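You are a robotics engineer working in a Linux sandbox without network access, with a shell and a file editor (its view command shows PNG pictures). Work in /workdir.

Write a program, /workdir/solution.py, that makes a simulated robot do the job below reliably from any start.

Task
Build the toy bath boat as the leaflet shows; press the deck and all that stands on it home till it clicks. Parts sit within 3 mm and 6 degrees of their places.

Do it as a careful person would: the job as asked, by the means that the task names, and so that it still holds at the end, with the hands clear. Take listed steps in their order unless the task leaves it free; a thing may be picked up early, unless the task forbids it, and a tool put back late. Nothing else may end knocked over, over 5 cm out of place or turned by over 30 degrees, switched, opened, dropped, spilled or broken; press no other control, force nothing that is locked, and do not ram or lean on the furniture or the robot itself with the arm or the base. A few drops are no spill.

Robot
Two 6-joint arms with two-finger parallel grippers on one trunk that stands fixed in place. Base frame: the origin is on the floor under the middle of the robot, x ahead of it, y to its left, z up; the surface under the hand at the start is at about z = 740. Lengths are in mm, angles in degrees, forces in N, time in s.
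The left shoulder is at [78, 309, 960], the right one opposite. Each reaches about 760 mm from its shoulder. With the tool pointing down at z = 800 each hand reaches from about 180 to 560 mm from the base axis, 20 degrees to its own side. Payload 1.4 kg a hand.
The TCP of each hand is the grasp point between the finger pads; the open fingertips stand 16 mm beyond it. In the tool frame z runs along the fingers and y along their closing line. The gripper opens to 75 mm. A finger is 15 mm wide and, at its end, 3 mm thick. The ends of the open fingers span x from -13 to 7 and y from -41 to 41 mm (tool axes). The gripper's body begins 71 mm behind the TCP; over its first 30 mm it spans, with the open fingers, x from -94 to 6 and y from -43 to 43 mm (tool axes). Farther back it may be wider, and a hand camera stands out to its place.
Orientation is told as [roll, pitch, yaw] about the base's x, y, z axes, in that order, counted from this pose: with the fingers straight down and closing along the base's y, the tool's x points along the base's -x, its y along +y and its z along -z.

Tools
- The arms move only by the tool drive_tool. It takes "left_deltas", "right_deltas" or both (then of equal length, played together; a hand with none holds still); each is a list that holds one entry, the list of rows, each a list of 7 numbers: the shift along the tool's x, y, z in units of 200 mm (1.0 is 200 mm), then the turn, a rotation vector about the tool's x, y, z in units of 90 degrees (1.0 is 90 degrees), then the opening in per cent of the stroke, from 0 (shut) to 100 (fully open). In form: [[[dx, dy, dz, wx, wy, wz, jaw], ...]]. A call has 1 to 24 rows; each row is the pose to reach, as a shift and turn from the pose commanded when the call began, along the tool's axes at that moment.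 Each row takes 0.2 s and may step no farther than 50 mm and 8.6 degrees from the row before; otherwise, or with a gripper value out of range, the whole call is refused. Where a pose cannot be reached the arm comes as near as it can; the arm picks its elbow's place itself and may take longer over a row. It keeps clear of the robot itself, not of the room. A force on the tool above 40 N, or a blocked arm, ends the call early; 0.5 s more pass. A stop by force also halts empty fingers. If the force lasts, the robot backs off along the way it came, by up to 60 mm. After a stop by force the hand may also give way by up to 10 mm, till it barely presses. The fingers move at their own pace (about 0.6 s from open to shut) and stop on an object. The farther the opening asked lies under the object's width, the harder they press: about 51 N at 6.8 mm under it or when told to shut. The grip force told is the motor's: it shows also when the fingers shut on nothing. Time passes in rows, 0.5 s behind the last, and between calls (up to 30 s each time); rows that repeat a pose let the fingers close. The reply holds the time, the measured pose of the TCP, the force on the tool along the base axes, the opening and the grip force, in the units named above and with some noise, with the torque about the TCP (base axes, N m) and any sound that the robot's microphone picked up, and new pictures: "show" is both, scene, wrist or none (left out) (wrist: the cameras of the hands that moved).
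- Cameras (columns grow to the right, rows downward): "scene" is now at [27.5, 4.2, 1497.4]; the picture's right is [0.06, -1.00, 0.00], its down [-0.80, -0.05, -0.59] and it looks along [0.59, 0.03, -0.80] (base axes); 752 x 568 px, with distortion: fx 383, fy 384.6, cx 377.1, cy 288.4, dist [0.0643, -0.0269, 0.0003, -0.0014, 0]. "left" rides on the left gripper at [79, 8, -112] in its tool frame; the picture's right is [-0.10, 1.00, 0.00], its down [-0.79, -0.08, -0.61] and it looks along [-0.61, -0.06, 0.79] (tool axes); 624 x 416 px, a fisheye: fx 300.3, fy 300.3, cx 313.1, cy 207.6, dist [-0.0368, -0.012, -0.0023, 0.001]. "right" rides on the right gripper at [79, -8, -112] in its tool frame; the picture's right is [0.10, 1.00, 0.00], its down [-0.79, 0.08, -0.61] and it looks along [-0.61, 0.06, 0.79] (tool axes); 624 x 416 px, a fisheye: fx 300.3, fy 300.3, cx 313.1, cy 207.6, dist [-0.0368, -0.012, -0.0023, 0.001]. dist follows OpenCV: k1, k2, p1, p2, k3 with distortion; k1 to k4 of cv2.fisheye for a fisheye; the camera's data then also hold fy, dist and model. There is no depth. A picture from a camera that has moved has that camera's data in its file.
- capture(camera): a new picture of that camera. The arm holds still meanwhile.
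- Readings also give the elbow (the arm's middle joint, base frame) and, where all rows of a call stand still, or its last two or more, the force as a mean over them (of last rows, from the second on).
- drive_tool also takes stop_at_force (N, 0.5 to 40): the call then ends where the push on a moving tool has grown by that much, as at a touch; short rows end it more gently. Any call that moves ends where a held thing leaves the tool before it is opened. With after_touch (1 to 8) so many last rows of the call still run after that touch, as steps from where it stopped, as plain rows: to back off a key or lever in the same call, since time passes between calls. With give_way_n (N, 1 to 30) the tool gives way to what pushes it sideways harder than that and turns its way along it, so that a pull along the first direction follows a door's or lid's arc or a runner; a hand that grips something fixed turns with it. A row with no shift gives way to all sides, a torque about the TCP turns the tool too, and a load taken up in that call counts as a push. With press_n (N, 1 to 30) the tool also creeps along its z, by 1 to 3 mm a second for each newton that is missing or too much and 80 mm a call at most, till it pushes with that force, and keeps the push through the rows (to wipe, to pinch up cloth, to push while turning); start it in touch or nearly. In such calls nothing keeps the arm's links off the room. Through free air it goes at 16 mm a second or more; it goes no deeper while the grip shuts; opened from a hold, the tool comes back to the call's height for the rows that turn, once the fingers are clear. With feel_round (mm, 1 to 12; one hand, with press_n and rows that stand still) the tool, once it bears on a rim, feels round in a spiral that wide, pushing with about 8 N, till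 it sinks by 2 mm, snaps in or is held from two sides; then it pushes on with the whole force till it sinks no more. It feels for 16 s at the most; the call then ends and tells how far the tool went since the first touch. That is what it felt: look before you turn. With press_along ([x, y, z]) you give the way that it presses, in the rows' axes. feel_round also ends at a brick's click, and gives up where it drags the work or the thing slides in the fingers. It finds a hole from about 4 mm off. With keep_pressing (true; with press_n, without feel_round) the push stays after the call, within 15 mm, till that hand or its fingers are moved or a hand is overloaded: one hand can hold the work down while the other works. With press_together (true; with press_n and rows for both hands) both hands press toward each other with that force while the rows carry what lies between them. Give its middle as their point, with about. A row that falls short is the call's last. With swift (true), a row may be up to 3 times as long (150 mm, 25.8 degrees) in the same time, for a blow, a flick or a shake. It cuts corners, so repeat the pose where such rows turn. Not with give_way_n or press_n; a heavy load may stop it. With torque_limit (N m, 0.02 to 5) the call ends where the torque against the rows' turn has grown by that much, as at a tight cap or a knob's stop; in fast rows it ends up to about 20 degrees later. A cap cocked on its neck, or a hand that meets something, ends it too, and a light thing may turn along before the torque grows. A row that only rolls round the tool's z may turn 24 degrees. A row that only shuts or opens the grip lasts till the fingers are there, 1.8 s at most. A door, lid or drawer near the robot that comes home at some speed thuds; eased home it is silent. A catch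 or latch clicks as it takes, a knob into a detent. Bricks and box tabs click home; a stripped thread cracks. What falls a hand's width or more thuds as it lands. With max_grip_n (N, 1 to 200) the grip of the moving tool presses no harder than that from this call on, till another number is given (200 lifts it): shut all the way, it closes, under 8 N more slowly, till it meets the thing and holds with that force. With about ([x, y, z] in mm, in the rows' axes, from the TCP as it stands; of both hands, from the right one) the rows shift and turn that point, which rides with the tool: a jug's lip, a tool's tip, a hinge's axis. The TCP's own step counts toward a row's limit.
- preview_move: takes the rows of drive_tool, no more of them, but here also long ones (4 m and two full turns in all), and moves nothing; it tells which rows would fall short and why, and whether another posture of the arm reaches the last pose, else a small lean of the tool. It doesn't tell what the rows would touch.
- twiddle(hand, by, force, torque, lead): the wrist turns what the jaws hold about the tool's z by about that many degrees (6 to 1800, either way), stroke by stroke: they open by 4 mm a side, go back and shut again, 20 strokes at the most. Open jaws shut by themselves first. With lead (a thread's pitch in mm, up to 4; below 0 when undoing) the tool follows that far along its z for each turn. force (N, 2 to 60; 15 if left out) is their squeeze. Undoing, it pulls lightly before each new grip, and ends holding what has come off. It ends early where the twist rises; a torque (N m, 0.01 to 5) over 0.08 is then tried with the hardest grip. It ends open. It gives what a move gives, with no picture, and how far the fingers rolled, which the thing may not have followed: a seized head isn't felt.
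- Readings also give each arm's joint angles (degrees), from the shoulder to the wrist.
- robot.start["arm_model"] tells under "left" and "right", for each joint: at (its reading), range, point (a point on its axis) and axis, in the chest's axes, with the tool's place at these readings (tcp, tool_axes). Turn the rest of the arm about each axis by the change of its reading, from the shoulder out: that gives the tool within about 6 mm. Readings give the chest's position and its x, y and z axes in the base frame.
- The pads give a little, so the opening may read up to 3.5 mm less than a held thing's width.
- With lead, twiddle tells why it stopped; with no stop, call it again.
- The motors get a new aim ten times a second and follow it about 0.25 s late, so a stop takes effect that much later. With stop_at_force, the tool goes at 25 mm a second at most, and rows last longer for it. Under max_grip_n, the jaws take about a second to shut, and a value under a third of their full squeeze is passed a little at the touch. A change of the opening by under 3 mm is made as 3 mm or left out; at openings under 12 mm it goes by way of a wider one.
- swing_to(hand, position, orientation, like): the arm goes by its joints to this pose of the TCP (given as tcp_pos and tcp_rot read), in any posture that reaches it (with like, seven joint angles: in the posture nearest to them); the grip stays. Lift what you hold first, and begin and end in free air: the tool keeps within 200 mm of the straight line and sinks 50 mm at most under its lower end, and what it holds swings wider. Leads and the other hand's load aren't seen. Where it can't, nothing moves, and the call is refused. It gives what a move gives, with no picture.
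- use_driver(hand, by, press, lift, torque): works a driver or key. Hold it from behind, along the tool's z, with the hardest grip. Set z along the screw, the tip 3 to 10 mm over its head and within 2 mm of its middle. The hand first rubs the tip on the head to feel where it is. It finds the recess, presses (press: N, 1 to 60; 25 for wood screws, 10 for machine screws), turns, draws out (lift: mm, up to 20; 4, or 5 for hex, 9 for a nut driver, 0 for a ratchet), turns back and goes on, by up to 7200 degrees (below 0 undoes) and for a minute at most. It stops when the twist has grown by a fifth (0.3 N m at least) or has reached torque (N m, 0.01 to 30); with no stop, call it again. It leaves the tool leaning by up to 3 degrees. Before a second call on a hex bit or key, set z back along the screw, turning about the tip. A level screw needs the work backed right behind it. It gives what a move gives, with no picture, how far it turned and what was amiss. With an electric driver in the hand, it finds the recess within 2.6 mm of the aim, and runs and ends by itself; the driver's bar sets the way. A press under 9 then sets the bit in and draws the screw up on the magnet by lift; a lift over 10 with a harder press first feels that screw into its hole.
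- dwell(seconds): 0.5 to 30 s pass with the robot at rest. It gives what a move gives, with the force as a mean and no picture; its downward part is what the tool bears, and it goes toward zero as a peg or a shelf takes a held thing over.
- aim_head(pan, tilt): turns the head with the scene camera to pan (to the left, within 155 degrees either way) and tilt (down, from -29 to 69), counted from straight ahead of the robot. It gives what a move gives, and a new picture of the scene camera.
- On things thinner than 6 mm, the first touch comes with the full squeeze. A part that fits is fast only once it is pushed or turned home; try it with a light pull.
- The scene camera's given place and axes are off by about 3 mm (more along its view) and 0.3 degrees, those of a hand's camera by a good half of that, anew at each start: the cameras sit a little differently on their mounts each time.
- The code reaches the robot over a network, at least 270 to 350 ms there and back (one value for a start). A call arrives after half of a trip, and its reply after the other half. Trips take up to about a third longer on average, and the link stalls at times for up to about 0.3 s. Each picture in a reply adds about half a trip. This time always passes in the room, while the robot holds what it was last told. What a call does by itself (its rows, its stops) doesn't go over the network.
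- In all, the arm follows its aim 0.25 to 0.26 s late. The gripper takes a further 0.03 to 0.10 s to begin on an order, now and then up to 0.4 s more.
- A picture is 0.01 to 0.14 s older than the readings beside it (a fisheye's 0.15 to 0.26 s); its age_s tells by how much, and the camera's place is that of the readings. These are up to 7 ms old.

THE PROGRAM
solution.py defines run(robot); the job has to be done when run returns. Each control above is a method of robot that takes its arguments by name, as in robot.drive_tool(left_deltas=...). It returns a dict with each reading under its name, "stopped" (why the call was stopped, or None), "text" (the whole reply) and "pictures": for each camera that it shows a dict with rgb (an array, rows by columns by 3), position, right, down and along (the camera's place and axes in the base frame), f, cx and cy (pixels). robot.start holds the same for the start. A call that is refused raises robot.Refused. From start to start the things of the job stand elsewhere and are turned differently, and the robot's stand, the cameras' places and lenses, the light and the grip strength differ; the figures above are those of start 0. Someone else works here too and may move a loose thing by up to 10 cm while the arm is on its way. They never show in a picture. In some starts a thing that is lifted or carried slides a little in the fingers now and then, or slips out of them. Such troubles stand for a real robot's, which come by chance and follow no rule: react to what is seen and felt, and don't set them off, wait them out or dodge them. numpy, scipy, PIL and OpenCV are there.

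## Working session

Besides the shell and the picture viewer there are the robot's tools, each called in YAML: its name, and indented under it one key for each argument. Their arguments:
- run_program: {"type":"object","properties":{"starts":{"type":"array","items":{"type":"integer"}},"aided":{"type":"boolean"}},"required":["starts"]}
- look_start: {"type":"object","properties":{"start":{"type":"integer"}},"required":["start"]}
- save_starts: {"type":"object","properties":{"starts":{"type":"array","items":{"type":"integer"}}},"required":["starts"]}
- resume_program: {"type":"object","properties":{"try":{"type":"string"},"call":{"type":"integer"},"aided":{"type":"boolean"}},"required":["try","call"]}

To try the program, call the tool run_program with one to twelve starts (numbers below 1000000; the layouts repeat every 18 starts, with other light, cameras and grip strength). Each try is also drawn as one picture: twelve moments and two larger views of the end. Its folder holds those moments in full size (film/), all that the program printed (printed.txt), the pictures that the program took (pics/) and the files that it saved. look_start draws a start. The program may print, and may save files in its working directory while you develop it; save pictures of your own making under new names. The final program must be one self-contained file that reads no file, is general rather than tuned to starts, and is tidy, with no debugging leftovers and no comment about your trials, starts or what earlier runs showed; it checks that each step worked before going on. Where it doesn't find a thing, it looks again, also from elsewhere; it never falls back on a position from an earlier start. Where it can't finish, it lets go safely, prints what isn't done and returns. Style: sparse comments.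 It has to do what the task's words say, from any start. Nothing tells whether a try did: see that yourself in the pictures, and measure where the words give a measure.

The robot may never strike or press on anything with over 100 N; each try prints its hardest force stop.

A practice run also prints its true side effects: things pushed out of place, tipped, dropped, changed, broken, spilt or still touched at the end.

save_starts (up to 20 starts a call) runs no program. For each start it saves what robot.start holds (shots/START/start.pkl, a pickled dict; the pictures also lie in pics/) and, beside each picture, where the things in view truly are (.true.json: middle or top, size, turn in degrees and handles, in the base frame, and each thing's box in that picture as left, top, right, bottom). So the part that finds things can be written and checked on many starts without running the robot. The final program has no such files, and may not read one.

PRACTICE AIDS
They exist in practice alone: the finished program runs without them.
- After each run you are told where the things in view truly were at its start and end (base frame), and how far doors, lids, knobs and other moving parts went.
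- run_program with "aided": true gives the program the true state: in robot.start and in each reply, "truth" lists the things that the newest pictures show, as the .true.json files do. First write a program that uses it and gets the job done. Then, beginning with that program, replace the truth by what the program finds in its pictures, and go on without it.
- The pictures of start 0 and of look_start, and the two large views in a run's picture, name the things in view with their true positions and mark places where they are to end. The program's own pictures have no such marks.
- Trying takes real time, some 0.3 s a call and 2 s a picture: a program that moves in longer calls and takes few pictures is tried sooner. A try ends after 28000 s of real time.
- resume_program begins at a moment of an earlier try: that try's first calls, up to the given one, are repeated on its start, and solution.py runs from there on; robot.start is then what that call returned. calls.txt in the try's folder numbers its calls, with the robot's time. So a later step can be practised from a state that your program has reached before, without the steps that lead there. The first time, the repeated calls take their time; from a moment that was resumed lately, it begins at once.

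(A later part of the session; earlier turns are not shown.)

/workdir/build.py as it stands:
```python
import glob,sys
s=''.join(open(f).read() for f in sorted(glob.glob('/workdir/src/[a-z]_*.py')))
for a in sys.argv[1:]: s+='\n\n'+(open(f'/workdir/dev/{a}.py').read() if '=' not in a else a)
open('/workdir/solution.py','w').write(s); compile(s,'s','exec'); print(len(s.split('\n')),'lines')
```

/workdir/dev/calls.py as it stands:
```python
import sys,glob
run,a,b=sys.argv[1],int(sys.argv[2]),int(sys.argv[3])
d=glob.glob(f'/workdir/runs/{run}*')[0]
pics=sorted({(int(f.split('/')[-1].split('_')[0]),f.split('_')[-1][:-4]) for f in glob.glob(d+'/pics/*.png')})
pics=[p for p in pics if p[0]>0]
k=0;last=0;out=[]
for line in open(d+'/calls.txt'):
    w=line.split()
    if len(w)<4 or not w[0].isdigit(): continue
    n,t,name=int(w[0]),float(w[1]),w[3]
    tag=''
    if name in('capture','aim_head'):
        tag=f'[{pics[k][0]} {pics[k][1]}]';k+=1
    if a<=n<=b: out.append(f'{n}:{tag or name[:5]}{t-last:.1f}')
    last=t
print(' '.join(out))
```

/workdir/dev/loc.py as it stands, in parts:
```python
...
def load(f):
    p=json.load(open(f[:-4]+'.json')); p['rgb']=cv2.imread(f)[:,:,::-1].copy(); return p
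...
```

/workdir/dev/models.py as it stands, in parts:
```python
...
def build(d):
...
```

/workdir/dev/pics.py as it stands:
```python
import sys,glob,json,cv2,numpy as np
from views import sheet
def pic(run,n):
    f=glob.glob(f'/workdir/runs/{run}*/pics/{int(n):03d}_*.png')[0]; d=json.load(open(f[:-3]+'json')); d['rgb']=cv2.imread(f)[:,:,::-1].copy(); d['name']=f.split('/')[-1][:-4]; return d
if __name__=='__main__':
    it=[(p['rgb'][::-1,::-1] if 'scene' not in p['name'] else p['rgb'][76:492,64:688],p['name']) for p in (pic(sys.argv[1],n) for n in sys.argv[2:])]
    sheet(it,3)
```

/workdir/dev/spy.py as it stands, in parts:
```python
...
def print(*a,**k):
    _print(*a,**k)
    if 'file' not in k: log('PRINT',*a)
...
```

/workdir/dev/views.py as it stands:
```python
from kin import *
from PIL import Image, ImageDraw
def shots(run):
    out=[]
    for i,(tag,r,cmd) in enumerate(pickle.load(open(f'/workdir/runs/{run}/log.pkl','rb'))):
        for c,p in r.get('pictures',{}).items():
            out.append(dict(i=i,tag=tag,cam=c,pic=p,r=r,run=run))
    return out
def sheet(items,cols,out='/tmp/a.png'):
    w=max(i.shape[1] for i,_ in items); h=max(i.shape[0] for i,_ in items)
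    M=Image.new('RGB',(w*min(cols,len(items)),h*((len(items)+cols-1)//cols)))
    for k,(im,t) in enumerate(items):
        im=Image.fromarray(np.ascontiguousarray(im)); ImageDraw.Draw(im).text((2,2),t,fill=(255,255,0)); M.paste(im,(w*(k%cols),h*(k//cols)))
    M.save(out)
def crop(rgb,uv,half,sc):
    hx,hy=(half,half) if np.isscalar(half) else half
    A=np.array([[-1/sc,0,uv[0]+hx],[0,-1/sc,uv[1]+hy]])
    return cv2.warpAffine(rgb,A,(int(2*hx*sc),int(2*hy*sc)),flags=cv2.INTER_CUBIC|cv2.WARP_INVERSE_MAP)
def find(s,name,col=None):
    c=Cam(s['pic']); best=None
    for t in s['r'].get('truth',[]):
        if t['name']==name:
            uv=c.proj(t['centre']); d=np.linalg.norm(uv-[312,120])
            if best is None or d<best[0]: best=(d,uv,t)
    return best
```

View /tmp/a.png

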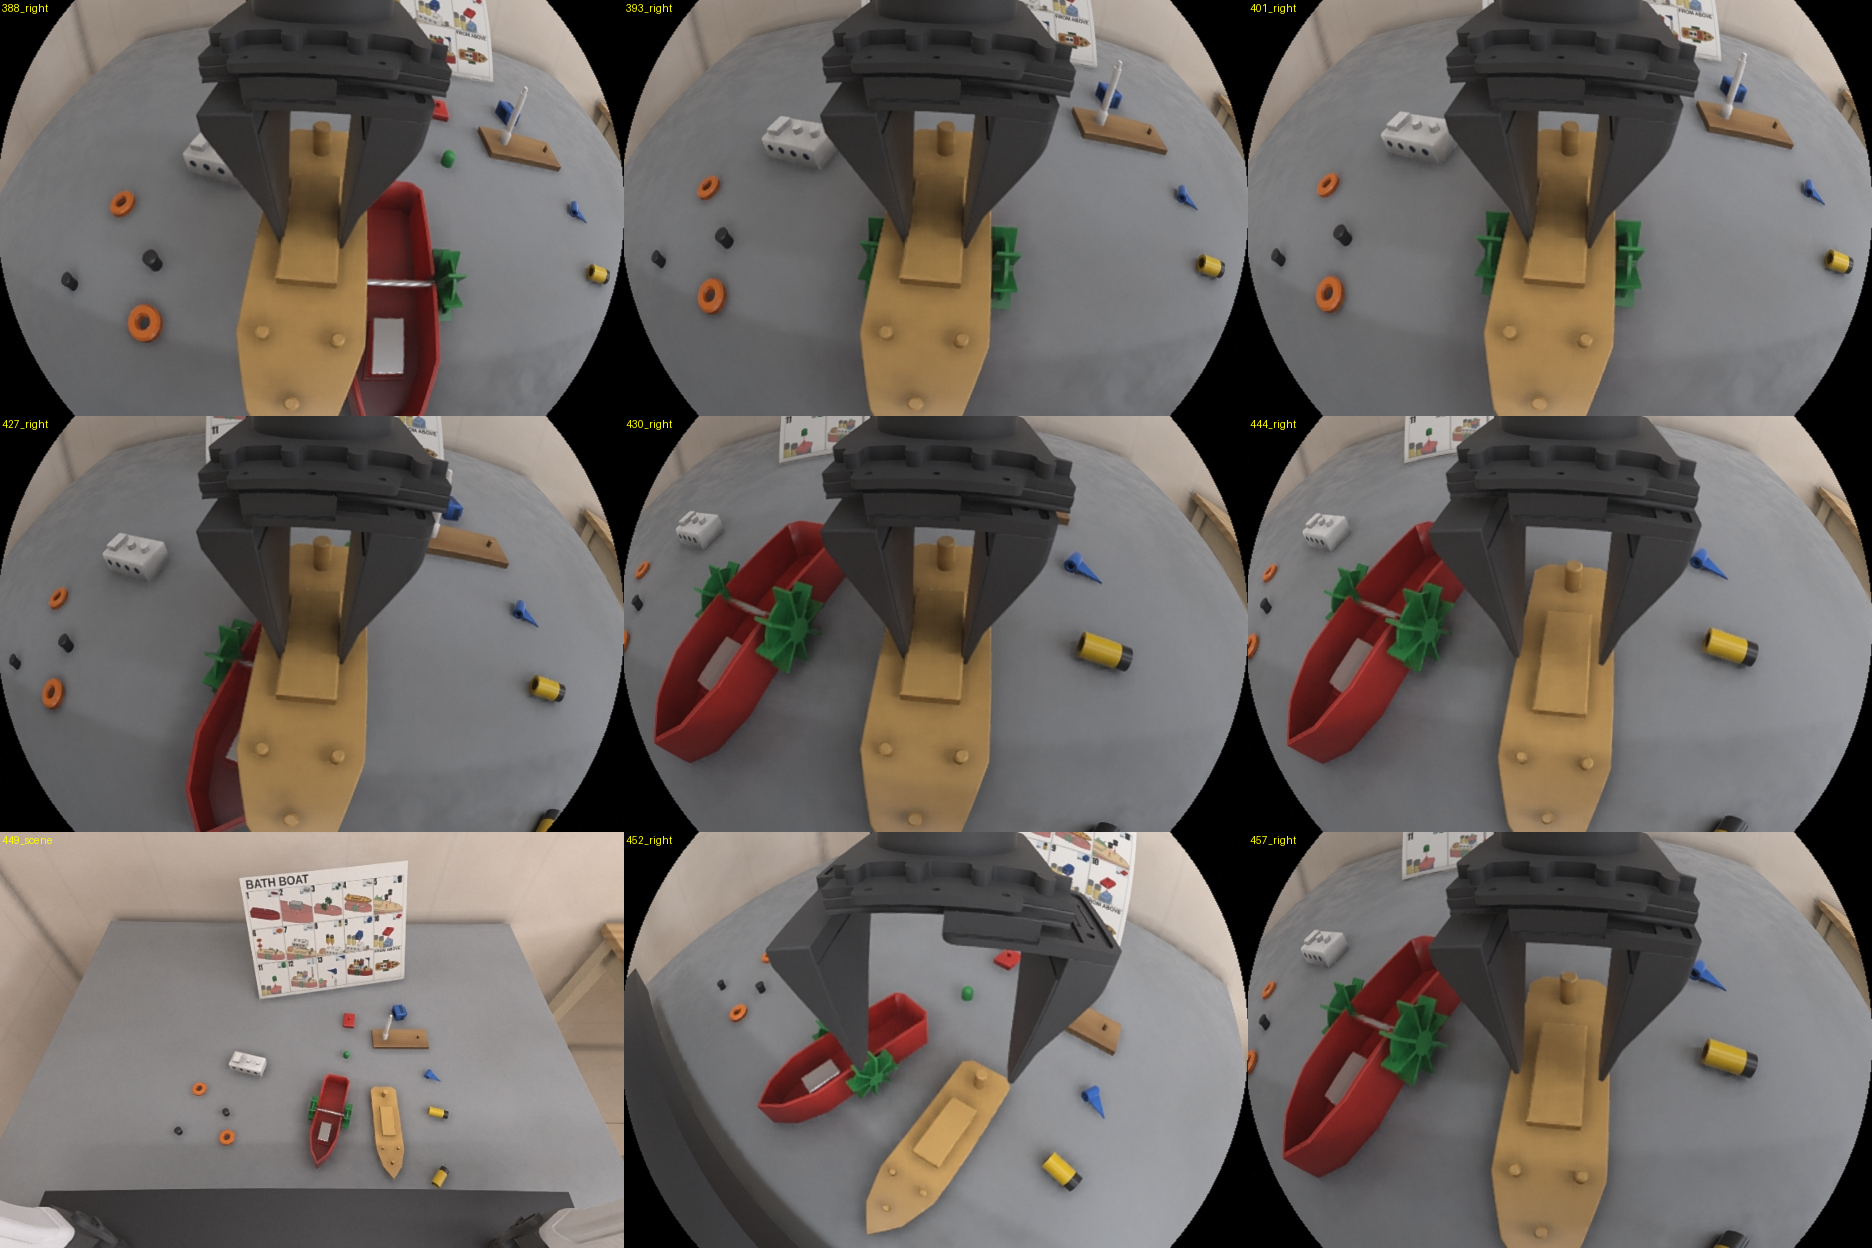

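```bash
cd /workdir; python dev/calls.py 027_start214 418 470; echo; python dev/calls.py 027_start222 400 460; cd dev; python pics.py 027_start222 367 369 375 382 407 410 433 436 441; cat ../src/d_arm.py
```

```text
418:drive2.4 419:drive2.3 420:drive1.1 421:[467 right]0.4 422:drive3.2 423:[469 right]0.3 424:drive2.4 425:drive1.3 426:drive1.1 427:[474 right]0.3 428:drive1.7 429:drive1.1 430:drive1.1 431:drive1.1 432:drive1.1 433:drive1.0 434:[481 right]0.5 435:drive1.7 436:drive1.2 437:drive1.1 438:drive1.2 439:drive1.0 440:drive1.1 441:drive1.1 442:drive1.0 443:drive1.1 444:drive1.1 445:drive1.0 446:drive1.1 447:drive1.1 448:drive1.1 449:drive1.0 450:drive1.1 451:drive1.1 452:drive1.0 453:drive1.1 454:drive1.1 455:drive1.3 456:drive1.6 457:drive1.9 458:drive1.7 459:drive1.7 460:drive1.6 461:drive1.7 462:drive4.5 463:drive2.3 464:drive1.7 465:[513 right]0.3 466:drive3.3 467:[515 right]0.4 468:drive2.3 469:drive1.3 470:drive1.1

400:drive1.0 401:drive1.7 402:drive1.4 403:[447 right]0.3 404:drive2.3 405:drive2.9 406:drive1.0 407:[451 right]0.3 408:drive3.1 409:[454 right]0.3 410:drive2.3 411:drive1.4 412:drive1.0 413:[458 right]0.3 414:drive1.6 415:drive1.1 416:drive1.0 417:drive1.0 418:drive1.0 419:drive1.0 420:drive1.0 421:drive1.1 422:[467 right]0.3 423:drive1.5 424:drive1.1 425:drive1.0 426:drive1.0 427:drive1.0 428:drive1.0 429:drive1.0 430:drive1.1 431:drive1.0 432:drive1.0 433:drive1.0 434:drive1.0 435:drive1.4 436:drive1.7 437:drive1.6 438:drive1.6 439:drive3.0 440:drive1.6 441:drive1.9 442:[488 right]0.3 443:drive6.2 444:drive1.6 445:[491 scene]0.3 446:drive6.1 447:[493 right]0.3 448:drive5.1 449:[495 right]0.3 450:drive1.6 451:drive1.0 452:[498 right]0.3 453:drive1.7 454:drive1.0 455:drive1.1 456:drive1.6 457:drive1.4 458:[504 right]0.3 459:drive2.2 460:drive4.6

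# ---------------------------------------------------------------- the arms

OPEN, FIRM, GENTLE = 75.0, 200.0, 12.0
JOINT_LOW = np.array([-148.0, -88, 24, -88, 2, -118])
JOINT_HIGH = np.array([173.0, 118, 175, 88, 178, 118])
JOINT_ZERO = np.array([0.0, 0, 90, 0, 90, 0])
LINKS = np.array([[20, 0, 0], [0, 0, 264], [245, 0, 60], [74, 0, 0], [35, 0, 0], [131.3, 0, -44]])
LINK_RADIUS, WRIST_MOTOR = 42.0, 72.0
FLANGE = np.array([[0.0, 0, 1], [0, 1, 0], [-1, 0, 0]])
STIFFNESS = np.radians([80.0, 80, 80, 10, 10, 10]) * 1000
LINK_KG = np.array([1.5, 1.0, 0.4, 0.4, 0.7])
ERROR_SIGMAS = np.r_[0.5, 1.0, 0.6, 3.5, 1.0, 3.5, 0.01, 0.05, 0.1, 0.4, 0.4, 0.2, [0.2] * 6, [4.0] * 3, 0.3, 1.0, [0.7] * 2]
# The readings make up for most of the shift that comes with a tilt of the wrist; mm for each degree.
MADE_UP = np.outer([3.9, 0, -0.6, 0, 0, 0], np.eye(6)[3])
ERROR_REST = spread(0.4, 0.4, 0.4, 0.1, 0.1, 0.12)
PLATFORM_FRONT, PLATFORM_TOP = 154.0, 893.0
HAND_CORNERS = np.r_[box(78, 96, -23, 23, -138, -112), box(-97, 6, -44, 44, -86, -60), box(-77, -10, -33, 33, -212, -210)[:4], [(0, 0, FINGERTIP)]]


def platform_gap(T):
    """How far the hand, at one or many poses, keeps from the platform that the arms stand on."""
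    X = T[..., :3, :3] @ HAND_CORNERS.T + T[..., :3, 3:]
    return np.maximum(X[..., 0, :] - PLATFORM_FRONT, X[..., 2, :] - PLATFORM_TOP).min(-1)


class Arm:
    """Kinematics of one arm, and a linear model of how its true pose differs from the one it reads."""

    def __init__(self, name, belief):
        self.name, self.side, self.belief = name, 1 if name == "left" else -1, belief
        self.foot = np.array([60.0, 300.0 * self.side, 960.0])
        self.signs = np.array([-self.side, 1, 1, 1, self.side, -self.side])
        self.rest = belief.grow(ERROR_REST)
        slots = slice(self.rest.start, belief.grow(np.diag(ERROR_SIGMAS ** 2)).stop)
        self.hand = Frame(np.eye(4), None, belief, slots)
        self.mount = Frame(np.eye(4), self.hand, belief, belief.grow(spread(1.5, 1.0, 1.6, 0.15, 0.15, 0.15)))
        self.q = self.reading = self.aim = self.width = self.force = self.load = None
        self.jaw, self.squeeze, self.parked, self.adrift = OPEN, FIRM, False, False

    def skeleton(self, q):
        """Axes and places of the joints, and the tool's pose."""
        R, p, axes, places = np.eye(3), self.foot, [], []
        for axis, sign, degrees, link in zip("zyyyzx", self.signs, q - JOINT_ZERO, LINKS):
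            axes.append(sign * R[:, "xyz".index(axis)])
            places.append(p)
            R = R @ rot(axis, sign * degrees)
            p = p + R @ link
        return np.array(axes), np.array(places), pose(p, R @ FLANGE)

    def forward(self, q):
        return self.skeleton(q)[2]

    def joints(self, T, least_elbow=14.0):
        """Joint angles for one or many tool poses; the elbow comes out at its least where the pose is too far."""
        R = T[..., :3, :3]
        wrist = T[..., :3, 3] - 44 * R[..., 0] - 166.3 * R[..., 2] - self.foot
        pan = np.arctan2(wrist[..., 1], wrist[..., 0])
        c, s = np.cos(pan)[..., None], np.sin(pan)[..., None]
        out, side = c * R[..., 0, :] + s * R[..., 1, :], c * R[..., 1, :] - s * R[..., 0, :]
        pitch = np.arctan2(-R[..., 2, 2], out[..., 2])
        r = np.hypot(wrist[..., 0], wrist[..., 1]) - 20 - 74 * np.cos(pitch)
        z = wrist[..., 2] + 74 * np.sin(pitch)
        upper, lower = 264.0, np.hypot(245, 60)
        bend = np.arccos(np.clip((r * r + z * z - upper ** 2 - lower ** 2) / (2 * upper * lower), -1, 1))
        bend = np.maximum(bend, np.radians(least_elbow) - np.arctan2(60, 245))
        shoulder = np.arctan2(r, z) - np.arctan2(lower * np.sin(bend), upper + lower * np.cos(bend))
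        elbow = bend + np.arctan2(60, 245) - np.pi / 2
        q = np.stack([pan, shoulder, elbow, pitch - shoulder - elbow, np.arcsin(np.clip(side[..., 2], -1, 1)),
                      np.arctan2(side[..., 0], side[..., 1])], -1)
        return wrap(np.degrees(q)) * self.signs + JOINT_ZERO

    def nearest(self, T):
        """Joint angles within the limits that come near a pose."""
        return np.clip(self.joints(T, JOINT_LOW[2] + 1), JOINT_LOW + 1, JOINT_HIGH - 1)

    def strain(self, T, margin=1.0):
        """What poses cost for lying near the joints' limits or close to the robot; infinite beyond them."""
        q = self.joints(T)
        room = np.minimum(q - JOINT_LOW, JOINT_HIGH - q)
        cost = (np.maximum(1 - room / [30, 20, 55, 20, 30, 25], 0) ** 2 * 3).sum(-1)
        wrist = T[..., :3, 3] - 44 * T[..., :3, 0] - 166 * T[..., :3, 2]
        cramped = (np.linalg.norm((wrist - self.foot)[..., :2], axis=-1) < 150) | (wrist[..., 0] < 130) | (platform_gap(T) < 22)
        motor = wrist[..., 2] + WRIST_MOTOR * np.sin(np.radians(q[..., 1:4].sum(-1)))
        return np.where((room.min(-1) > margin) & ~cramped & (motor > TABLE + LINK_RADIUS + 5), cost, np.inf)

    def pushing(self, T, force):
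        """The pose to command so that the tool, held up at T, pushes with this force."""
        q = self.joints(T)
        return self.forward(q + np.degrees(self.jacobian(q)[:3].T @ force) / STIFFNESS)

    def shape(self, width=None, camera=True):
        return gripper(round(2 * (self.width if width is None else width)) / 2, self.side, camera=camera)

    def forearm(self, T):
        """Points along the middle of the links between elbow and hand, and of the motor that stands out from the wrist."""
        axes, places, _ = self.skeleton(self.nearest(T))
        links = [np.linspace(a, b, n) for a, b, n in zip(places[2:], places[3:], (10, 4, 3))]
        return np.concatenate(links + [np.linspace(places[4], places[4] + WRIST_MOTOR * self.side * axes[4], 4)])

    def jacobian(self, q):
        axes, places, T = self.skeleton(q)
        return np.radians(np.r_[np.cross(axes, T[:3, 3] - places).T, axes.T])

    def error_terms(self, q):
        axes, places, T = self.skeleton(q)
        J = self.jacobian(q)
        centres = np.array([places[1:3].mean(0), places[2:4].mean(0), places[4], places[5], apply(T, [-34, 0, -80])])
        sag = np.array([axes[j] @ np.cross(LINK_KG[max(j - 1, 0):] @ (centres[max(j - 1, 0):] - places[j]), -UP) for j in range(6)]) / 102
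        lean = np.radians(np.r_[np.cross(np.eye(3), T[:3, 3] - self.foot).T, np.eye(3)])[:, :2]
        lengths = np.r_[unit(np.diff(places[1:4], axis=0)).T, np.zeros((3, 2))]
        return np.c_[np.eye(6), J + MADE_UP, J * sag, J * np.radians(q - [0, 30, 100, 40, 90, 0]), np.eye(6)[:, :3], lean, lengths]

    def offsets(self, q):
        """How far the joints truly lie off these readings; this grows fast as the arm stretches."""
        return np.linalg.solve(self.jacobian(q), self.error_terms(q) @ self.belief.x[self.hand.slots])

    def read(self, T):
        q = self.nearest(T)
        if self.q is not None:
            keep = np.exp(-np.abs(q - self.q).max() / 60 - 0.002)
            self.belief.fade(self.rest, keep, (1 - keep ** 2) * ERROR_REST)
        self.q, self.reading, self.hand.gain = q, T, self.error_terms(q)
        true = T @ inv(self.forward(q)) @ self.forward(q + self.offsets(q))
        self.hand.base = nudge(true, -self.hand.gain @ self.belief.x[self.hand.slots])

    def solve(self, T):
        """The readings with which the tool truly is at T or as near as it safely gets, and the miss in mm."""
        reading = T
        for _ in range(10):
            q = self.nearest(reading)
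            while abs((offsets := self.offsets(q))[2]) > 21 and q[2] < 70:
                q += [0, -1, 2, -1, 0, 0]
            miss = gap(T, self.forward(q + offsets))
            reading = nudge(self.forward(q), miss)
            if np.linalg.norm(miss[:3]) < 0.1:
                break
        return q, np.linalg.norm(miss[:3]) + 100 * np.linalg.norm(miss[3:])

    def as_read(self, T):
        return self.forward(self.solve(T)[0])

    def reaches(self, *poses):
        return all(miss < 1 and np.isfinite(self.strain(self.forward(q), 0)) for q, miss in map(self.solve, poses))


def reading_pose(reply, hand):
    R = Rotation.from_euler("xyz", reply[hand + "_tcp_rot"], degrees=True).as_matrix()
    return pose(reply[hand + "_tcp_pos"], R @ TOOL_DOWN)
```

View /tmp/a.png

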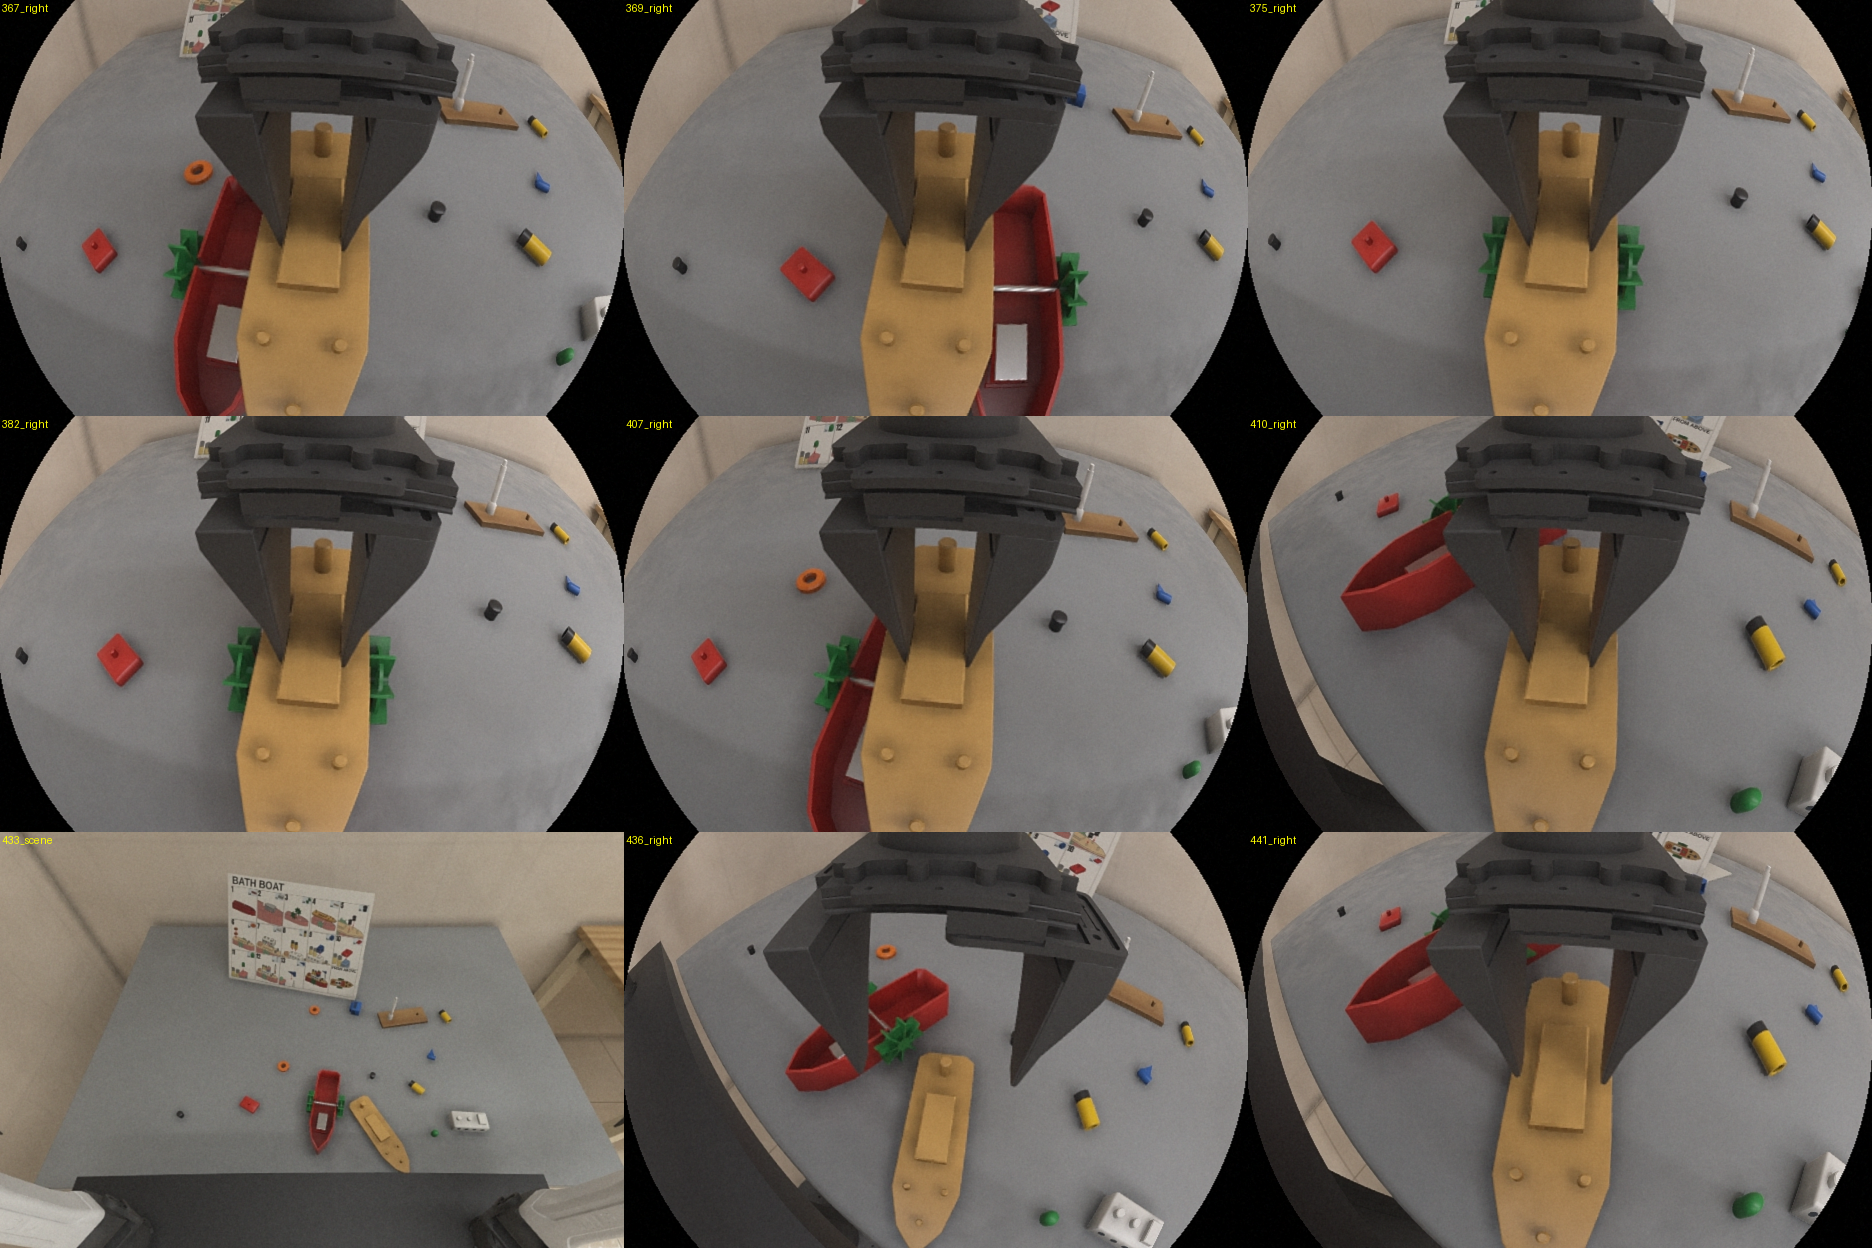

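```bash
cd /workdir; python - <<'E'
import json,glob
for s,ns in ((214,(386,388,393,401,427,430,467,469,474,481,513,515)),(222,(367,369,375,382,407,451,454,458,467))):
    for n in ns:
        f=glob.glob(f'runs/027_start{s}/pics/{n:03d}_*.json')[0]; d=json.load(open(f)); print(s,n,d['position'],d['along'])
E
python dev/calls.py 027_start214 470 520; cat dev/spy.py; cat src/e_parts.py | head -70
```

```text
214 386 [246.3, -58.6, 946.0] [0.6735, 0.0902, -0.7337]
214 388 [241.8, 52.5, 948.2] [0.6688, 0.1028, -0.7363]
214 393 [242.5, -2.7, 927.3] [0.6703, 0.0956, -0.7358]
214 401 [244.8, -5.3, 919.8] [0.6663, 0.0976, -0.7392]
214 427 [243.1, -59.5, 934.1] [0.6648, 0.0694, -0.7438]
214 430 [232.1, -167.5, 892.7] [0.6755, 0.0536, -0.7355]
214 467 [231.9, -77.2, 947.6] [0.673, -0.0693, -0.7364]
214 469 [256.1, 32.7, 948.0] [0.6704, -0.0571, -0.7398]
214 474 [243.9, -21.9, 928.1] [0.6721, -0.0589, -0.7381]
214 481 [243.8, -22.4, 918.4] [0.667, -0.0564, -0.743]
214 513 [231.4, -77.0, 944.1] [0.6658, -0.0718, -0.7428]
214 515 [256.7, 28.4, 947.8] [0.6746, -0.0522, -0.7364]
222 367 [262.7, -63.2, 956.4] [0.5994, 0.0429, -0.7993]
222 369 [264.0, 43.9, 957.8] [0.6004, 0.0379, -0.7988]
222 375 [261.7, -7.7, 936.1] [0.5948, 0.0305, -0.8033]
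222 382 [262.9, -9.8, 928.2] [0.597, 0.0332, -0.8016]
222 407 [264.3, -61.8, 943.3] [0.6047, 0.0134, -0.7964]
222 451 [252.9, -78.0, 957.3] [0.5947, -0.0711, -0.8009]
222 454 [270.3, 28.4, 957.1] [0.595, -0.0687, -0.8007]
222 458 [262.0, -22.1, 938.3] [0.5907, -0.0703, -0.8038]
222 467 [262.4, -24.8, 926.6] [0.5866, -0.0734, -0.8065]
470:drive1.1 471:[519 right]0.4 472:drive1.6 473:drive1.1 474:drive1.1 475:drive1.1 476:drive1.1 477:drive1.1 478:drive1.1 479:drive1.0 480:drive1.1 481:drive1.1 482:[530 right]0.3 483:drive1.7 484:drive1.1 485:drive1.1 486:drive1.1 487:drive1.1 488:drive1.1 489:drive1.1 490:drive1.0 491:drive1.1 492:drive1.1 493:drive1.0 494:drive1.1 495:drive1.1 496:drive1.4 497:drive1.7 498:drive1.7 499:drive1.8 500:drive3.1 501:drive1.7 502:drive1.9 503:[552 right]0.3 504:drive6.3 505:drive1.7 506:[555 scene]0.4 507:drive6.2 508:[557 left]0.4 509:drive4.2 510:[559 left]0.4 511:drive1.6 512:drive1.1 513:drive1.1 514:[563 left]0.3 515:drive1.9 516:drive1.1 517:drive1.1 518:drive1.0 519:drive1.1 520:drive1.1
# development harness
import pickle,os,time
np.set_printoptions(precision=1,suppress=True,linewidth=190)
NAMES={'red boat hull':'hull','beige boat deck':'deck','white cabin':'cabin','blue wheelhouse':'wheelhouse','red roof':'roof','black bollard':'bollard','yellow smokestack':'stack','white mast':'mast','blue pennant':'pennant','orange life ring':'ring','green beacon':'beacon','steel ballast block':'ballast','green paddle axle':'axle'}
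LOG=None
def log(*a):
    global LOG
    if LOG is None: LOG=open('log.txt','w')
    print(*a,file=LOG,flush=True)
_print=print
def print(*a,**k):
    _print(*a,**k)
    if 'file' not in k: log('PRINT',*a)
class Spy:
    def __init__(s,robot): s.r=robot; s.start=robot.start; s.Refused=robot.Refused; s.n=0; s.truth=[]; s.pic=None; s.t=0; s.npic=0
    def __getattr__(s,k):
        def f(**kw):
            r=getattr(s.r,k)(**kw); s.n+=1; s.t=r.get('time_s',s.t)
            if r.get('pictures'): s.pic=list(r['pictures'].values())[0]; s.truth=r.get('truth',[]); s.npic=s.n; spy_moved(s)
            ex=[l for l in r.get('text','').split('\n') if l and not l.startswith(('time_s','left_','right_','chest','head','left joints','right joints')) and k=='drive_tool']
            if ex or r.get('stopped'): log(f'   !! call {s.n}',r.get('stopped'),ex)
            return r
        return f
SEENAT={}; TOUCHED=set()
def spy_moved(s):
    for k in {NAMES.get(t['name'],t['name']) for t in s.truth}:
        C=[np.array(t['centre'],float) for t in s.truth if NAMES.get(t['name'],t['name'])==k]; L=SEENAT.setdefault(k,[]); n=2 if k in('bollard','ring','stack') else 1
        new=[c for c in C if all(np.linalg.norm(c-p)>8 for p in L)]
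        for c in new:
            if len(L)>=n and k not in TOUCHED: log(f'MOVED {k} call {s.n} to {c} from {min(L,key=lambda p:np.linalg.norm(c-p))}')
        if len(C)==n: L[:]=C
        else:
            L[:]=[next((c for c in C if np.linalg.norm(c-p)<=8),p) for p in L]+new
def spy_overlay(view,rgb,outlines,sc=2):
    im=cv2.resize(rgb,None,fx=sc,fy=sc,interpolation=cv2.INTER_CUBIC)
    for o in outlines:
        for p,w,er,tr in zip((view.project(o.place())+.5)*sc-.5,o.weight,o.errors(),o.trust):
            cv2.circle(im,tuple(np.round(p*16).astype(int)),13,(0,255,0) if w>0.3*tr and abs(er)<0.8 else (255,255,0) if w>0.3*tr else (255,0,255),-1,cv2.LINE_AA,4)
    return im[::-1,::-1] if view.lens.fisheye else im
def spy_wrap(cls,name,after=None,before=None):
    f=getattr(cls,name)
    def g(self,*a,**k):
        if before: before(self,*a,**k)
        r=f(self,*a,**k)
        if after: after(self,r,*a,**k)
        return r
    setattr(cls,name,g)
def spy_true(s,p):
    t=[t for t in s.truth if NAMES.get(t['name'])==p.kind]
    if not t: return ''
    t=min(t,key=lambda t:np.linalg.norm(t['centre']-p.middle)); return f" true-est {t['centre']-p.middle} tilt {t['tilt']} yaw {t['yaw']}/{heading(p.T[:3,0]):.0f}"
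def spy_match(rig,r,view,parts=None):
    s=rig.robot
    if parts and parts[0].state in('held','fitted'): return
    os.makedirs('ov',exist_ok=True); known=rig.known
    cv2.imwrite(f'ov/{s.npic:04d}.jpg',spy_overlay(view,s.pic['rgb'],[Outline(view,p,known).match(2) for p in known if p.support is not None])[:,:,::-1],[1,85])
    if parts: log(f'  found {s.npic}',parts[0].kind,parts[0].middle,f'up {parts[0].T[2,:3]} support',parts[0].support and round(parts[0].support,2),spy_true(s,parts[0])); return
    txt=''
    for p in known:
        if p.state=='held': txt=f' held {gap(p.frame.T,inv(p.grasp.T))*[1,1,1,57,57,57]} sd{np.sqrt(np.diag(p.frame.cov()))*[1,1,1,57,57,57]}'+spy_true(s,p)
    log(f'  look {s.npic} {"hand" if view.lens.fisheye else "scene"}',' '.join(f'{p.kind[:4]}{"*" if p.state=="held" else ""}={p.support:.1f}' for p in known if p.support is not None and (p.support<.5 or p.state=='held' or p.kind=='hull')),txt)
spy_wrap(Rig,'match',spy_match)
spy_wrap(Rig,'settle',lambda rig,r,*a,**k:log(f'  settle {rig.robot.n} miss {r:.1f}'))
SPY={}
def spy_state(arm):
    p=arm.load; name=SPY.get('name')
    return f"F{arm.force} lead{gap(arm.aim,arm.reading)[:3]} "+(f"at{gap(inv(SPY['job'].seat(name))@p.T@inv(SPY['alike']),np.eye(4))*[1,1,1,57,57,57]}" if name and p else '')
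spy_wrap(Rig,'lower',lambda rig,r,arm,T:log(f'  lower {rig.robot.n} left {arm.hand.T[2,3]-T[2,3]:.1f}',spy_state(arm)))
spy_wrap(Rig,'press',lambda rig,r,arm,f:log(f'  press {rig.robot.n} {f}',spy_state(arm)))
def spy_pick(job,part,move):
    SPY['name']=None; T=part.T@move.grasp.T; TOUCHED.clear(); TOUCHED.update([part.kind]+(['bollard','ring','stack'] if 0 else []))
    log(f'PICK {part.kind} call {job.rig.robot.n} t={job.rig.robot.t} {move.arm.name} at{part.middle} z-axis{T[:3,2]} q{move.arm.joints(T).round()} hold{move.grasp.hold.middle} pad{move.grasp.pad} open {move.opening} -> {move.goal[:3,3]} up{move.goal[2,:3]} q{move.arm.joints(move.goal@move.grasp.T).round()}')
spy_wrap(Job,'pick',lambda job,r,part,move:log(f'  width {move.arm.width}'),spy_pick)
def spy_drag(job,part,arm,T,stroke): log(f'DRAG {part.kind} call {job.rig.robot.n} {arm.name} at{part.middle} tool{T[:3,3]} z-axis{T[:3,2]} q{arm.joints(T).round()} stroke{stroke}')
spy_wrap(Job,'drag',None,spy_drag)
def spy_fit(job,name,part,move): SPY.update(job=job,name=name,alike=inv(job.seat(name))@move.goal); log('FIT',name)
def spy_fitted(job,r,name,part,move): SPY['name']=None; log(f"DONE {name} support {part.support}",spy_true(job.rig.robot,part),'hull',spy_true(job.rig.robot,job.rig.hull))
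spy_wrap(Job,'fit',spy_fitted,spy_fit)
spy_wrap(Scout,'inspect',None,lambda sc,part:log(f'INSPECT {part.kind} call {sc.rig.robot.n} {part.middle}'))
def truth_pose(t):
    n=NAMES[t['name']]; shape=SHAPES[n]
    R=rot('z',t['yaw']) if t['tilt']==0 else rot('z',t['yaw']+180)@rot('y',-90) if n!='pennant' else rot('z',t['yaw'])@rot('x',90)@rot('z',8.6)
    T=resting(shape,R,np.array(t['centre']))
    if n=='mast': T[2,3]+=10
    return T
_run=run
def run(robot):
    t=time.process_time(); _run(Spy(robot)); log('cpu',time.process_time()-t)
spy_wrap(Finder,'misfits',lambda f,r,rivals:f.view.lens.fisheye and log('  rivals',f.kind,[f'{s.score:.2f}/{m/r.min():.2f}/{apart(f.kind,s.T,rivals[0].T):.0f}' for s,m in zip(rivals,r)]))
def spy_frames(rig): return [rig.head,rig.head.parent]+[f for a in rig.arms for f in (a.hand,a.mount)]+[p.frame for p in rig.parts]
def spy_save(job,name):
    rig=job.rig; F=spy_frames(rig); os.makedirs('state',exist_ok=True); log('STEP',name,'call',rig.robot.n,'t',rig.robot.t)
    d=dict(x=rig.belief.x,P=rig.belief.P,frames=[(f.base,f.gain,F.index(f.parent) if f.parent else None) for f in F],site=job.site,
      parts=[(p.state,p.fallen,p.origin) for p in rig.parts],fitted={k:rig.parts.index(p) for k,p in job.fitted.items()},
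      arms=[{k:getattr(a,k) for k in ('q','reading','aim','width','force','jaw','squeeze','parked','adrift')} for a in rig.arms],name=name)
    pickle.dump(d,open(f'state/{rig.robot.n}.pkl','wb'))
def spy_load(job,f):
    d=pickle.load(open(f,'rb')); rig=job.rig; F=spy_frames(rig); rig.belief.x,rig.belief.P,job.site=d['x'],d['P'],d['site']
    for fr,(b,g,p) in zip(F,d['frames']): fr.base,fr.gain,fr.parent=b,g,None if p is None else F[p]
    for p,s in zip(rig.parts,d['parts']): p.state,p.fallen,p.origin=s
    job.fitted={k:rig.parts[i] for k,i in d['fitted'].items()}
    for a,s in zip(rig.arms,d['arms']): a.__dict__.update(s)
    return d['name']
spy_wrap(Job,'add',None,spy_save)


# ---------------------------------------------------------------- the parts and their places

X_AXIS, Y_AXIS = np.eye(3)[:2]
DEEP, SHORT = (0.0, 0.0, 5.5), (0.4, 0.0, 10.5)
# Points on the pads that may meet a hold, with what they cost; with the pads' very corners, a finger may graze the table.
CORNERS = ((4.9, 0.0, 14.0), (-4.7, 0.0, 13.4))
PAD_POINTS = {DEEP: 0.0, SHORT: 0.4, (3.2, 0.0, 12.0): 1.2, (-3.5, 0.0, 11.5): 1.2, (0.4, 0.0, 13.0): 2.5, CORNERS[0]: 5.0, CORNERS[1]: 5.0}

# A hold: its middle, the line the jaws close along (None round the part's z), its width and what it costs.
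Hold = collections.namedtuple("Hold", "middle axis width cost")
# A kind of part: how many turns about z look alike (0: all), its pad point for fitting, and its holds, that for fitting first.
Kind = collections.namedtuple("Kind", "symmetry pad holds")
KINDS = {
    "hull": Kind(1, DEEP, [Hold((x, 0, 30), Y_AXIS, 58, abs(x) / 60) for x in (0, -40, 32, -80)] + [Hold((-100.8, 0, 33), X_AXIS, 3, 3)]),
    "ballast": Kind(2, SHORT, [Hold((0, 0, 13.5), Y_AXIS, 22, 0), Hold((0, 0, 11), X_AXIS, 40, 0.3)]),
    "axle": Kind(2, SHORT, [Hold((0, y, 0), X_AXIS, 5, 0) for y in (8, -8, 0)] + [Hold((0, y, 12), Y_AXIS, 14, 2) for y in (38, -38)]),
    "deck": Kind(1, SHORT, [Hold((-12, 0, 18.8), Y_AXIS, 28.4, 0), Hold((-10, 0, 10), Y_AXIS, 58, 0.2), Hold((-17.1, 0, 18.4), X_AXIS, 66.4, 0.8),
                            Hold((-79.5, 0, 28), None, 11.4, 4)]),
    "bollard": Kind(0, DEEP, [Hold((0, 0, 13), None, 15, 0)]),
    "ring": Kind(0, SHORT, [Hold((0, 0, 6.6), None, 32, 0)]),
    "cabin": Kind(1, DEEP, [Hold((0, 0, 22), Y_AXIS, 40, 0), Hold((24.2, 0, 33.5), X_AXIS, 15.8, 2), Hold((-4.1, 0, 33.5), None, 9.8, 4)]),
    "stack": Kind(0, DEEP, [Hold((0, 0, 35), None, 18, 0.5), Hold((0, 0, 24), None, 18, 0), Hold((0, 0, 6), None, 18, 1.5)]),
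    "wheelhouse": Kind(1, DEEP, [Hold((0, 0, 19), Y_AXIS, 36, 0), Hold((0, 0, 17), X_AXIS, 26, 0), Hold((0, 0, 16), UP, 32, 3)]),
    "roof": Kind(2, SHORT, [Hold((0, 0, 6.6), Y_AXIS, 44, 0), Hold((0, 0, 6.6), X_AXIS, 30, 0), Hold((0, 0, 16), None, 5.6, 3)]),
    "beacon": Kind(0, SHORT, [Hold((0, 0, 7), None, 15, 0)]),
    "mast": Kind(0, DEEP, [Hold((0, 0, 46), None, 9.4, 0)]),
    "pennant": Kind(1, DEEP, [Hold((0, 0, 14), None, 12, 0), Hold((0, 0, 10.5), UP, 21, 0)]),
    "board": Kind(2, None, []),
}

REVERSIBLE = ("ballast", "axle", "ring")
APT_TO_LIE = ("stack", "wheelhouse", "pennant")
MAST_PEGS = ((-40.5, 0, 9.8), (40.5, 0, 9.8))

# A step of the leaflet: the part, the step it stands on, its place there, the height at which it first meets that, whether it clicks.
Step = collections.namedtuple("Step", "kind on place entry clicks")
STEPS = {
    "ballast": Step("ballast", "hull", (28.2, 0, 3.6), 6.0, False),
    "axle": Step("axle", "hull", (-14.1, 0, 28.9), 13.6, False),
    "deck": Step("deck", "hull", (0, 0, 32.7), 8.0, True),
    "port bollard": Step("bollard", "deck", (42.2, 16.1, 12.8), 6.6, True),
    "starboard bollard": Step("bollard", "deck", (42.2, -16.1, 12.8), 6.6, True),
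    "lower ring": Step("ring", "deck", (-79.5, 0, 12.8), 20.8, False),
    "upper ring": Step("ring", "deck", (-79.5, 0, 21.9), 11.7, False),
    "cabin": Step("cabin", "deck", (-17.1, 0, 12.8), 8.0, True),
    "aft stack": Step("stack", "cabin", (-28.2, 0, 28.1), 8.0, True),
    "fore stack": Step("stack", "cabin", (-4.1, 0, 28.1), 8.0, True),
    "wheelhouse": Step("wheelhouse", "cabin", (24.2, 0, 28.1), 7.7, True),
    "roof": Step("roof", "wheelhouse", (0, 0, 25.9), 6.1, True),
    "beacon": Step("beacon", "roof", (0, 0, 10.8), 8.2, True),
    "mast": Step("mast", "deck", (72.4, 0, 12.8), 10.6, True),
    "pennant": Step("pennant", "mast", (0, 0, 80.4), 9.6, True),
}

# A grasp: the tool's pose in the part's axes, and the hold it uses.
Grasp = collections.namedtuple("Grasp", "T hold pad cost")


def grasp(hold, closing, approach, pad, cost=0.0):
    R = np.c_[np.cross(closing, approach), closing, approach]
    return Grasp(pose(hold.middle - R @ pad, R), hold, pad, cost + hold.cost)


def likenesses(kind):
    n = KINDS[kind].symmetry or 24
    return [pose(R=rot("z", 360 * k / n)) for k in range(n)]
```

```bash
cd /workdir; cp solution.py dev/sol_027.py
cat > solution.py <<'E'
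import numpy as np
from scipy.spatial.transform import Rotation as Ro
np.set_printoptions(precision=1,suppress=True,linewidth=200)
D=np.diag([-1.,1,-1])
def T_of(r):
    T=np.eye(4); T[:3,:3]=Ro.from_euler('xyz',r['right_tcp_rot'],degrees=True).as_matrix()@D; T[:3,3]=r['right_tcp_pos']; return T
def show(tag,r):
    print(tag,np.array(r['right_tcp_pos']),np.array(r['right_tcp_rot']),'F',np.array(r['right_ft_force']),r.get('stopped'),[l for l in r.get('text','').splitlines() if l.startswith('heard')])
def truth(robot):
    r=robot.capture(camera='scene')
    for t in r['truth']:
        if any(k in t['name'] for k in('hull','deck','axle','ballast')): print('   ',t['name'],np.array(t['centre']),'size',np.array(t['size']) if 'size' in t else '','yaw',t['yaw'],'tilt',t['tilt'])
def run(robot):
    r=robot.start; show('start',r); truth(robot); robot.capture(camera='right')
    def go(d):
        T=T_of(r); v=T[:3,:3].T@np.array(d,float); n=int(np.ceil(np.linalg.norm(d)/6))
        return robot.drive_tool(right_deltas=[[list(v*(k+1)/n/200)+[0,0,0,0] for k in range(n)]],show='none')
    for k in range(4):
        r=go((0,0,-6)); show('push',r)
        if r['stopped']: break
    aim=T_of(r); truth(robot)
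    r=go((0,0,40)); aim[2,3]+=40; show('lift',r); print('believed aim',aim[:3,3]); truth(robot)
    r=robot.swing_to(hand='right',position=aim[:3,3].tolist(),orientation=Ro.from_matrix(aim[:3,:3]@D).as_euler('xyz',degrees=True).tolist(),like=list(r['right_joint angles'])); show('swing',r); print(r['text'][:300]); truth(robot)
E
```

```text
(no output)
```

resume_program:
  try: "027_start214"
  call: 377
  aided: true

```text
start 214: the program ran to its end; ended at 665 s after 8 calls; force stops 0; side effects: boat deck is still touched; picture: runs/028_start214/film.png
truly, at the start (base frame, mm): red boat hull middle [325.0, -160.0, 760.0], turned -173.0 degrees; steel ballast block middle [575.0, 248.0, 749.0], turned 6.0 degrees; green paddle axle middle [404.0, 377.0, 765.0], turned 19.0 degrees; orange life ring middle [290.0, 177.0, 744.0], turned -161.0 degrees; orange life ring middle [405.0, 257.0, 744.0], turned 144.0 degrees; beige boat deck middle [483.0, 34.0, 757.0], turned -157.0 degrees; black bollard middle [303.0, 282.0, 748.0], turned 63.0 degrees; black bollard middle [346.0, 186.0, 748.0], turned 95.0 degrees; white cabin middle [303.0, 42.0, 758.0], turned -108.0 degrees; blue wheelhouse middle [631.0, -240.0, 753.0], turned -80.0 degrees; red roof middle [608.0, -103.0, 749.0], turned -98.0 degrees; green beacon middle [500.0, -91.0, 749.0], turned 76.0 degrees; white mast middle [550.0, -190.0, 795.0], turned -90.0 degrees; blue pennant middle [440.0, -296.0, 744.0], turned 56.0 degrees; yellow smokestack middle [211.0, -264.0, 749.0], turned -40.0 degrees; yellow smokestack middle [297.0, -69.0, 749.0], turned -136.0 degrees
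truly, at the end (base frame, mm): red boat hull middle [322.0, -7.0, 760.0], turned 180.0 degrees; green paddle axle middle [337.0, -9.0, 769.0], turned 180.0 degrees; orange life ring middle [290.0, 177.0, 744.0], turned -161.0 degrees; orange life ring middle [405.0, 257.0, 744.0], turned 144.0 degrees; beige boat deck middle [322.0, -7.0, 829.0], turned 179.0 degrees; black bollard middle [303.0, 282.0, 748.0], turned 63.0 degrees; black bollard middle [346.0, 186.0, 748.0], turned 95.0 degrees; white cabin middle [468.0, 150.0, 758.0], turned 75.0 degrees; blue wheelhouse middle [631.0, -240.0, 753.0], turned -80.0 degrees; green beacon middle [500.0, -91.0, 749.0], turned 76.0 degrees; white mast middle [550.0, -190.0, 795.0], turned -90.0 degrees; blue pennant middle [440.0, -296.0, 744.0], turned 56.0 degrees; yellow smokestack middle [211.0, -264.0, 749.0], turned -40.0 degrees; yellow smokestack middle [347.0, -287.0, 749.0], turned -15.0 degrees; peg board middle [550.0, -230.0, 750.0], turned -90.0 degrees
start [328.2   6.1 795.8] [ 0.2 -4.4  1.3] F [-0.3 -1.  33. ] None []
    red boat hull [324.  -7. 760.] size [205.  58.  40.] yaw 180.0 tilt 0
    steel ballast block [296.  -6. 753.] size [40. 22. 18.] yaw 180.0 tilt 0
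    green paddle axle [339.  -8. 769.] size [50. 90. 50.] yaw -180.0 tilt 11
    beige boat deck [325.  -7. 793.] size [205.  58.  34.] yaw 179.0 tilt 2
push [329.6   9.6 807.2] [ 1.4 -4.6  1.1] F [-1.3 -0.1  1.1] stopped in row 1 (right hand): the arm was blocked; the commanded pose is now the measured one []
    red boat hull [323.  -6. 760.] size [205.  58.  40.] yaw 180.0 tilt 0
    green paddle axle [338.  -7. 769.] size [50. 90. 50.] yaw 180.0 tilt 11
    beige boat deck [323.  -6. 794.] size [205.  58.  34.] yaw 179.0 tilt 1
lift [326.4   4.8 830. ] [ 0.2 -3.6  1.2] F [-0.2 -0.9 -1.8] None []
believed aim [329.6   9.6 847.2]
    red boat hull [322.  -7. 760.] size [205.  58.  40.] yaw 180.0 tilt 0
    green paddle axle [337.  -9. 769.] size [50. 90. 50.] yaw 180.0 tilt 10
    beige boat deck [318. -10. 817.] size [205.  58.  34.] yaw 179.0 tilt 1
swing [329.2   8.2 843. ] [ 1.  -4.3  1.1] F [ 0.3 -0.5 -1.3] None []
time_s: 664.5
left_tcp_pos: [195.3, 511.5, 985.0]
left_tcp_rot: [1.9, -0.4, 54.4]
left_ft_force: [-0.7, -0.4, -0.4]
left_moment: [0.02, 0.01, -0.06]
left_grip_width: 13.0
left_grip_force: 0.0
left_joint angles: [-55.9, 4.5, 0.0, 98.7, 76.3, 91.9, -1.5]
left_elbow: [83.0, 333.9, 1223.0]
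right_tcp_pos
    red boat hull [322.  -7. 760.] size [205.  58.  40.] yaw 180.0 tilt 0
    green paddle axle [337.  -9. 769.] size [50. 90. 50.] yaw 180.0 tilt 10
    beige boat deck [322.  -7. 829.] size [205.  58.  34.] yaw 179.0 tilt 1
```

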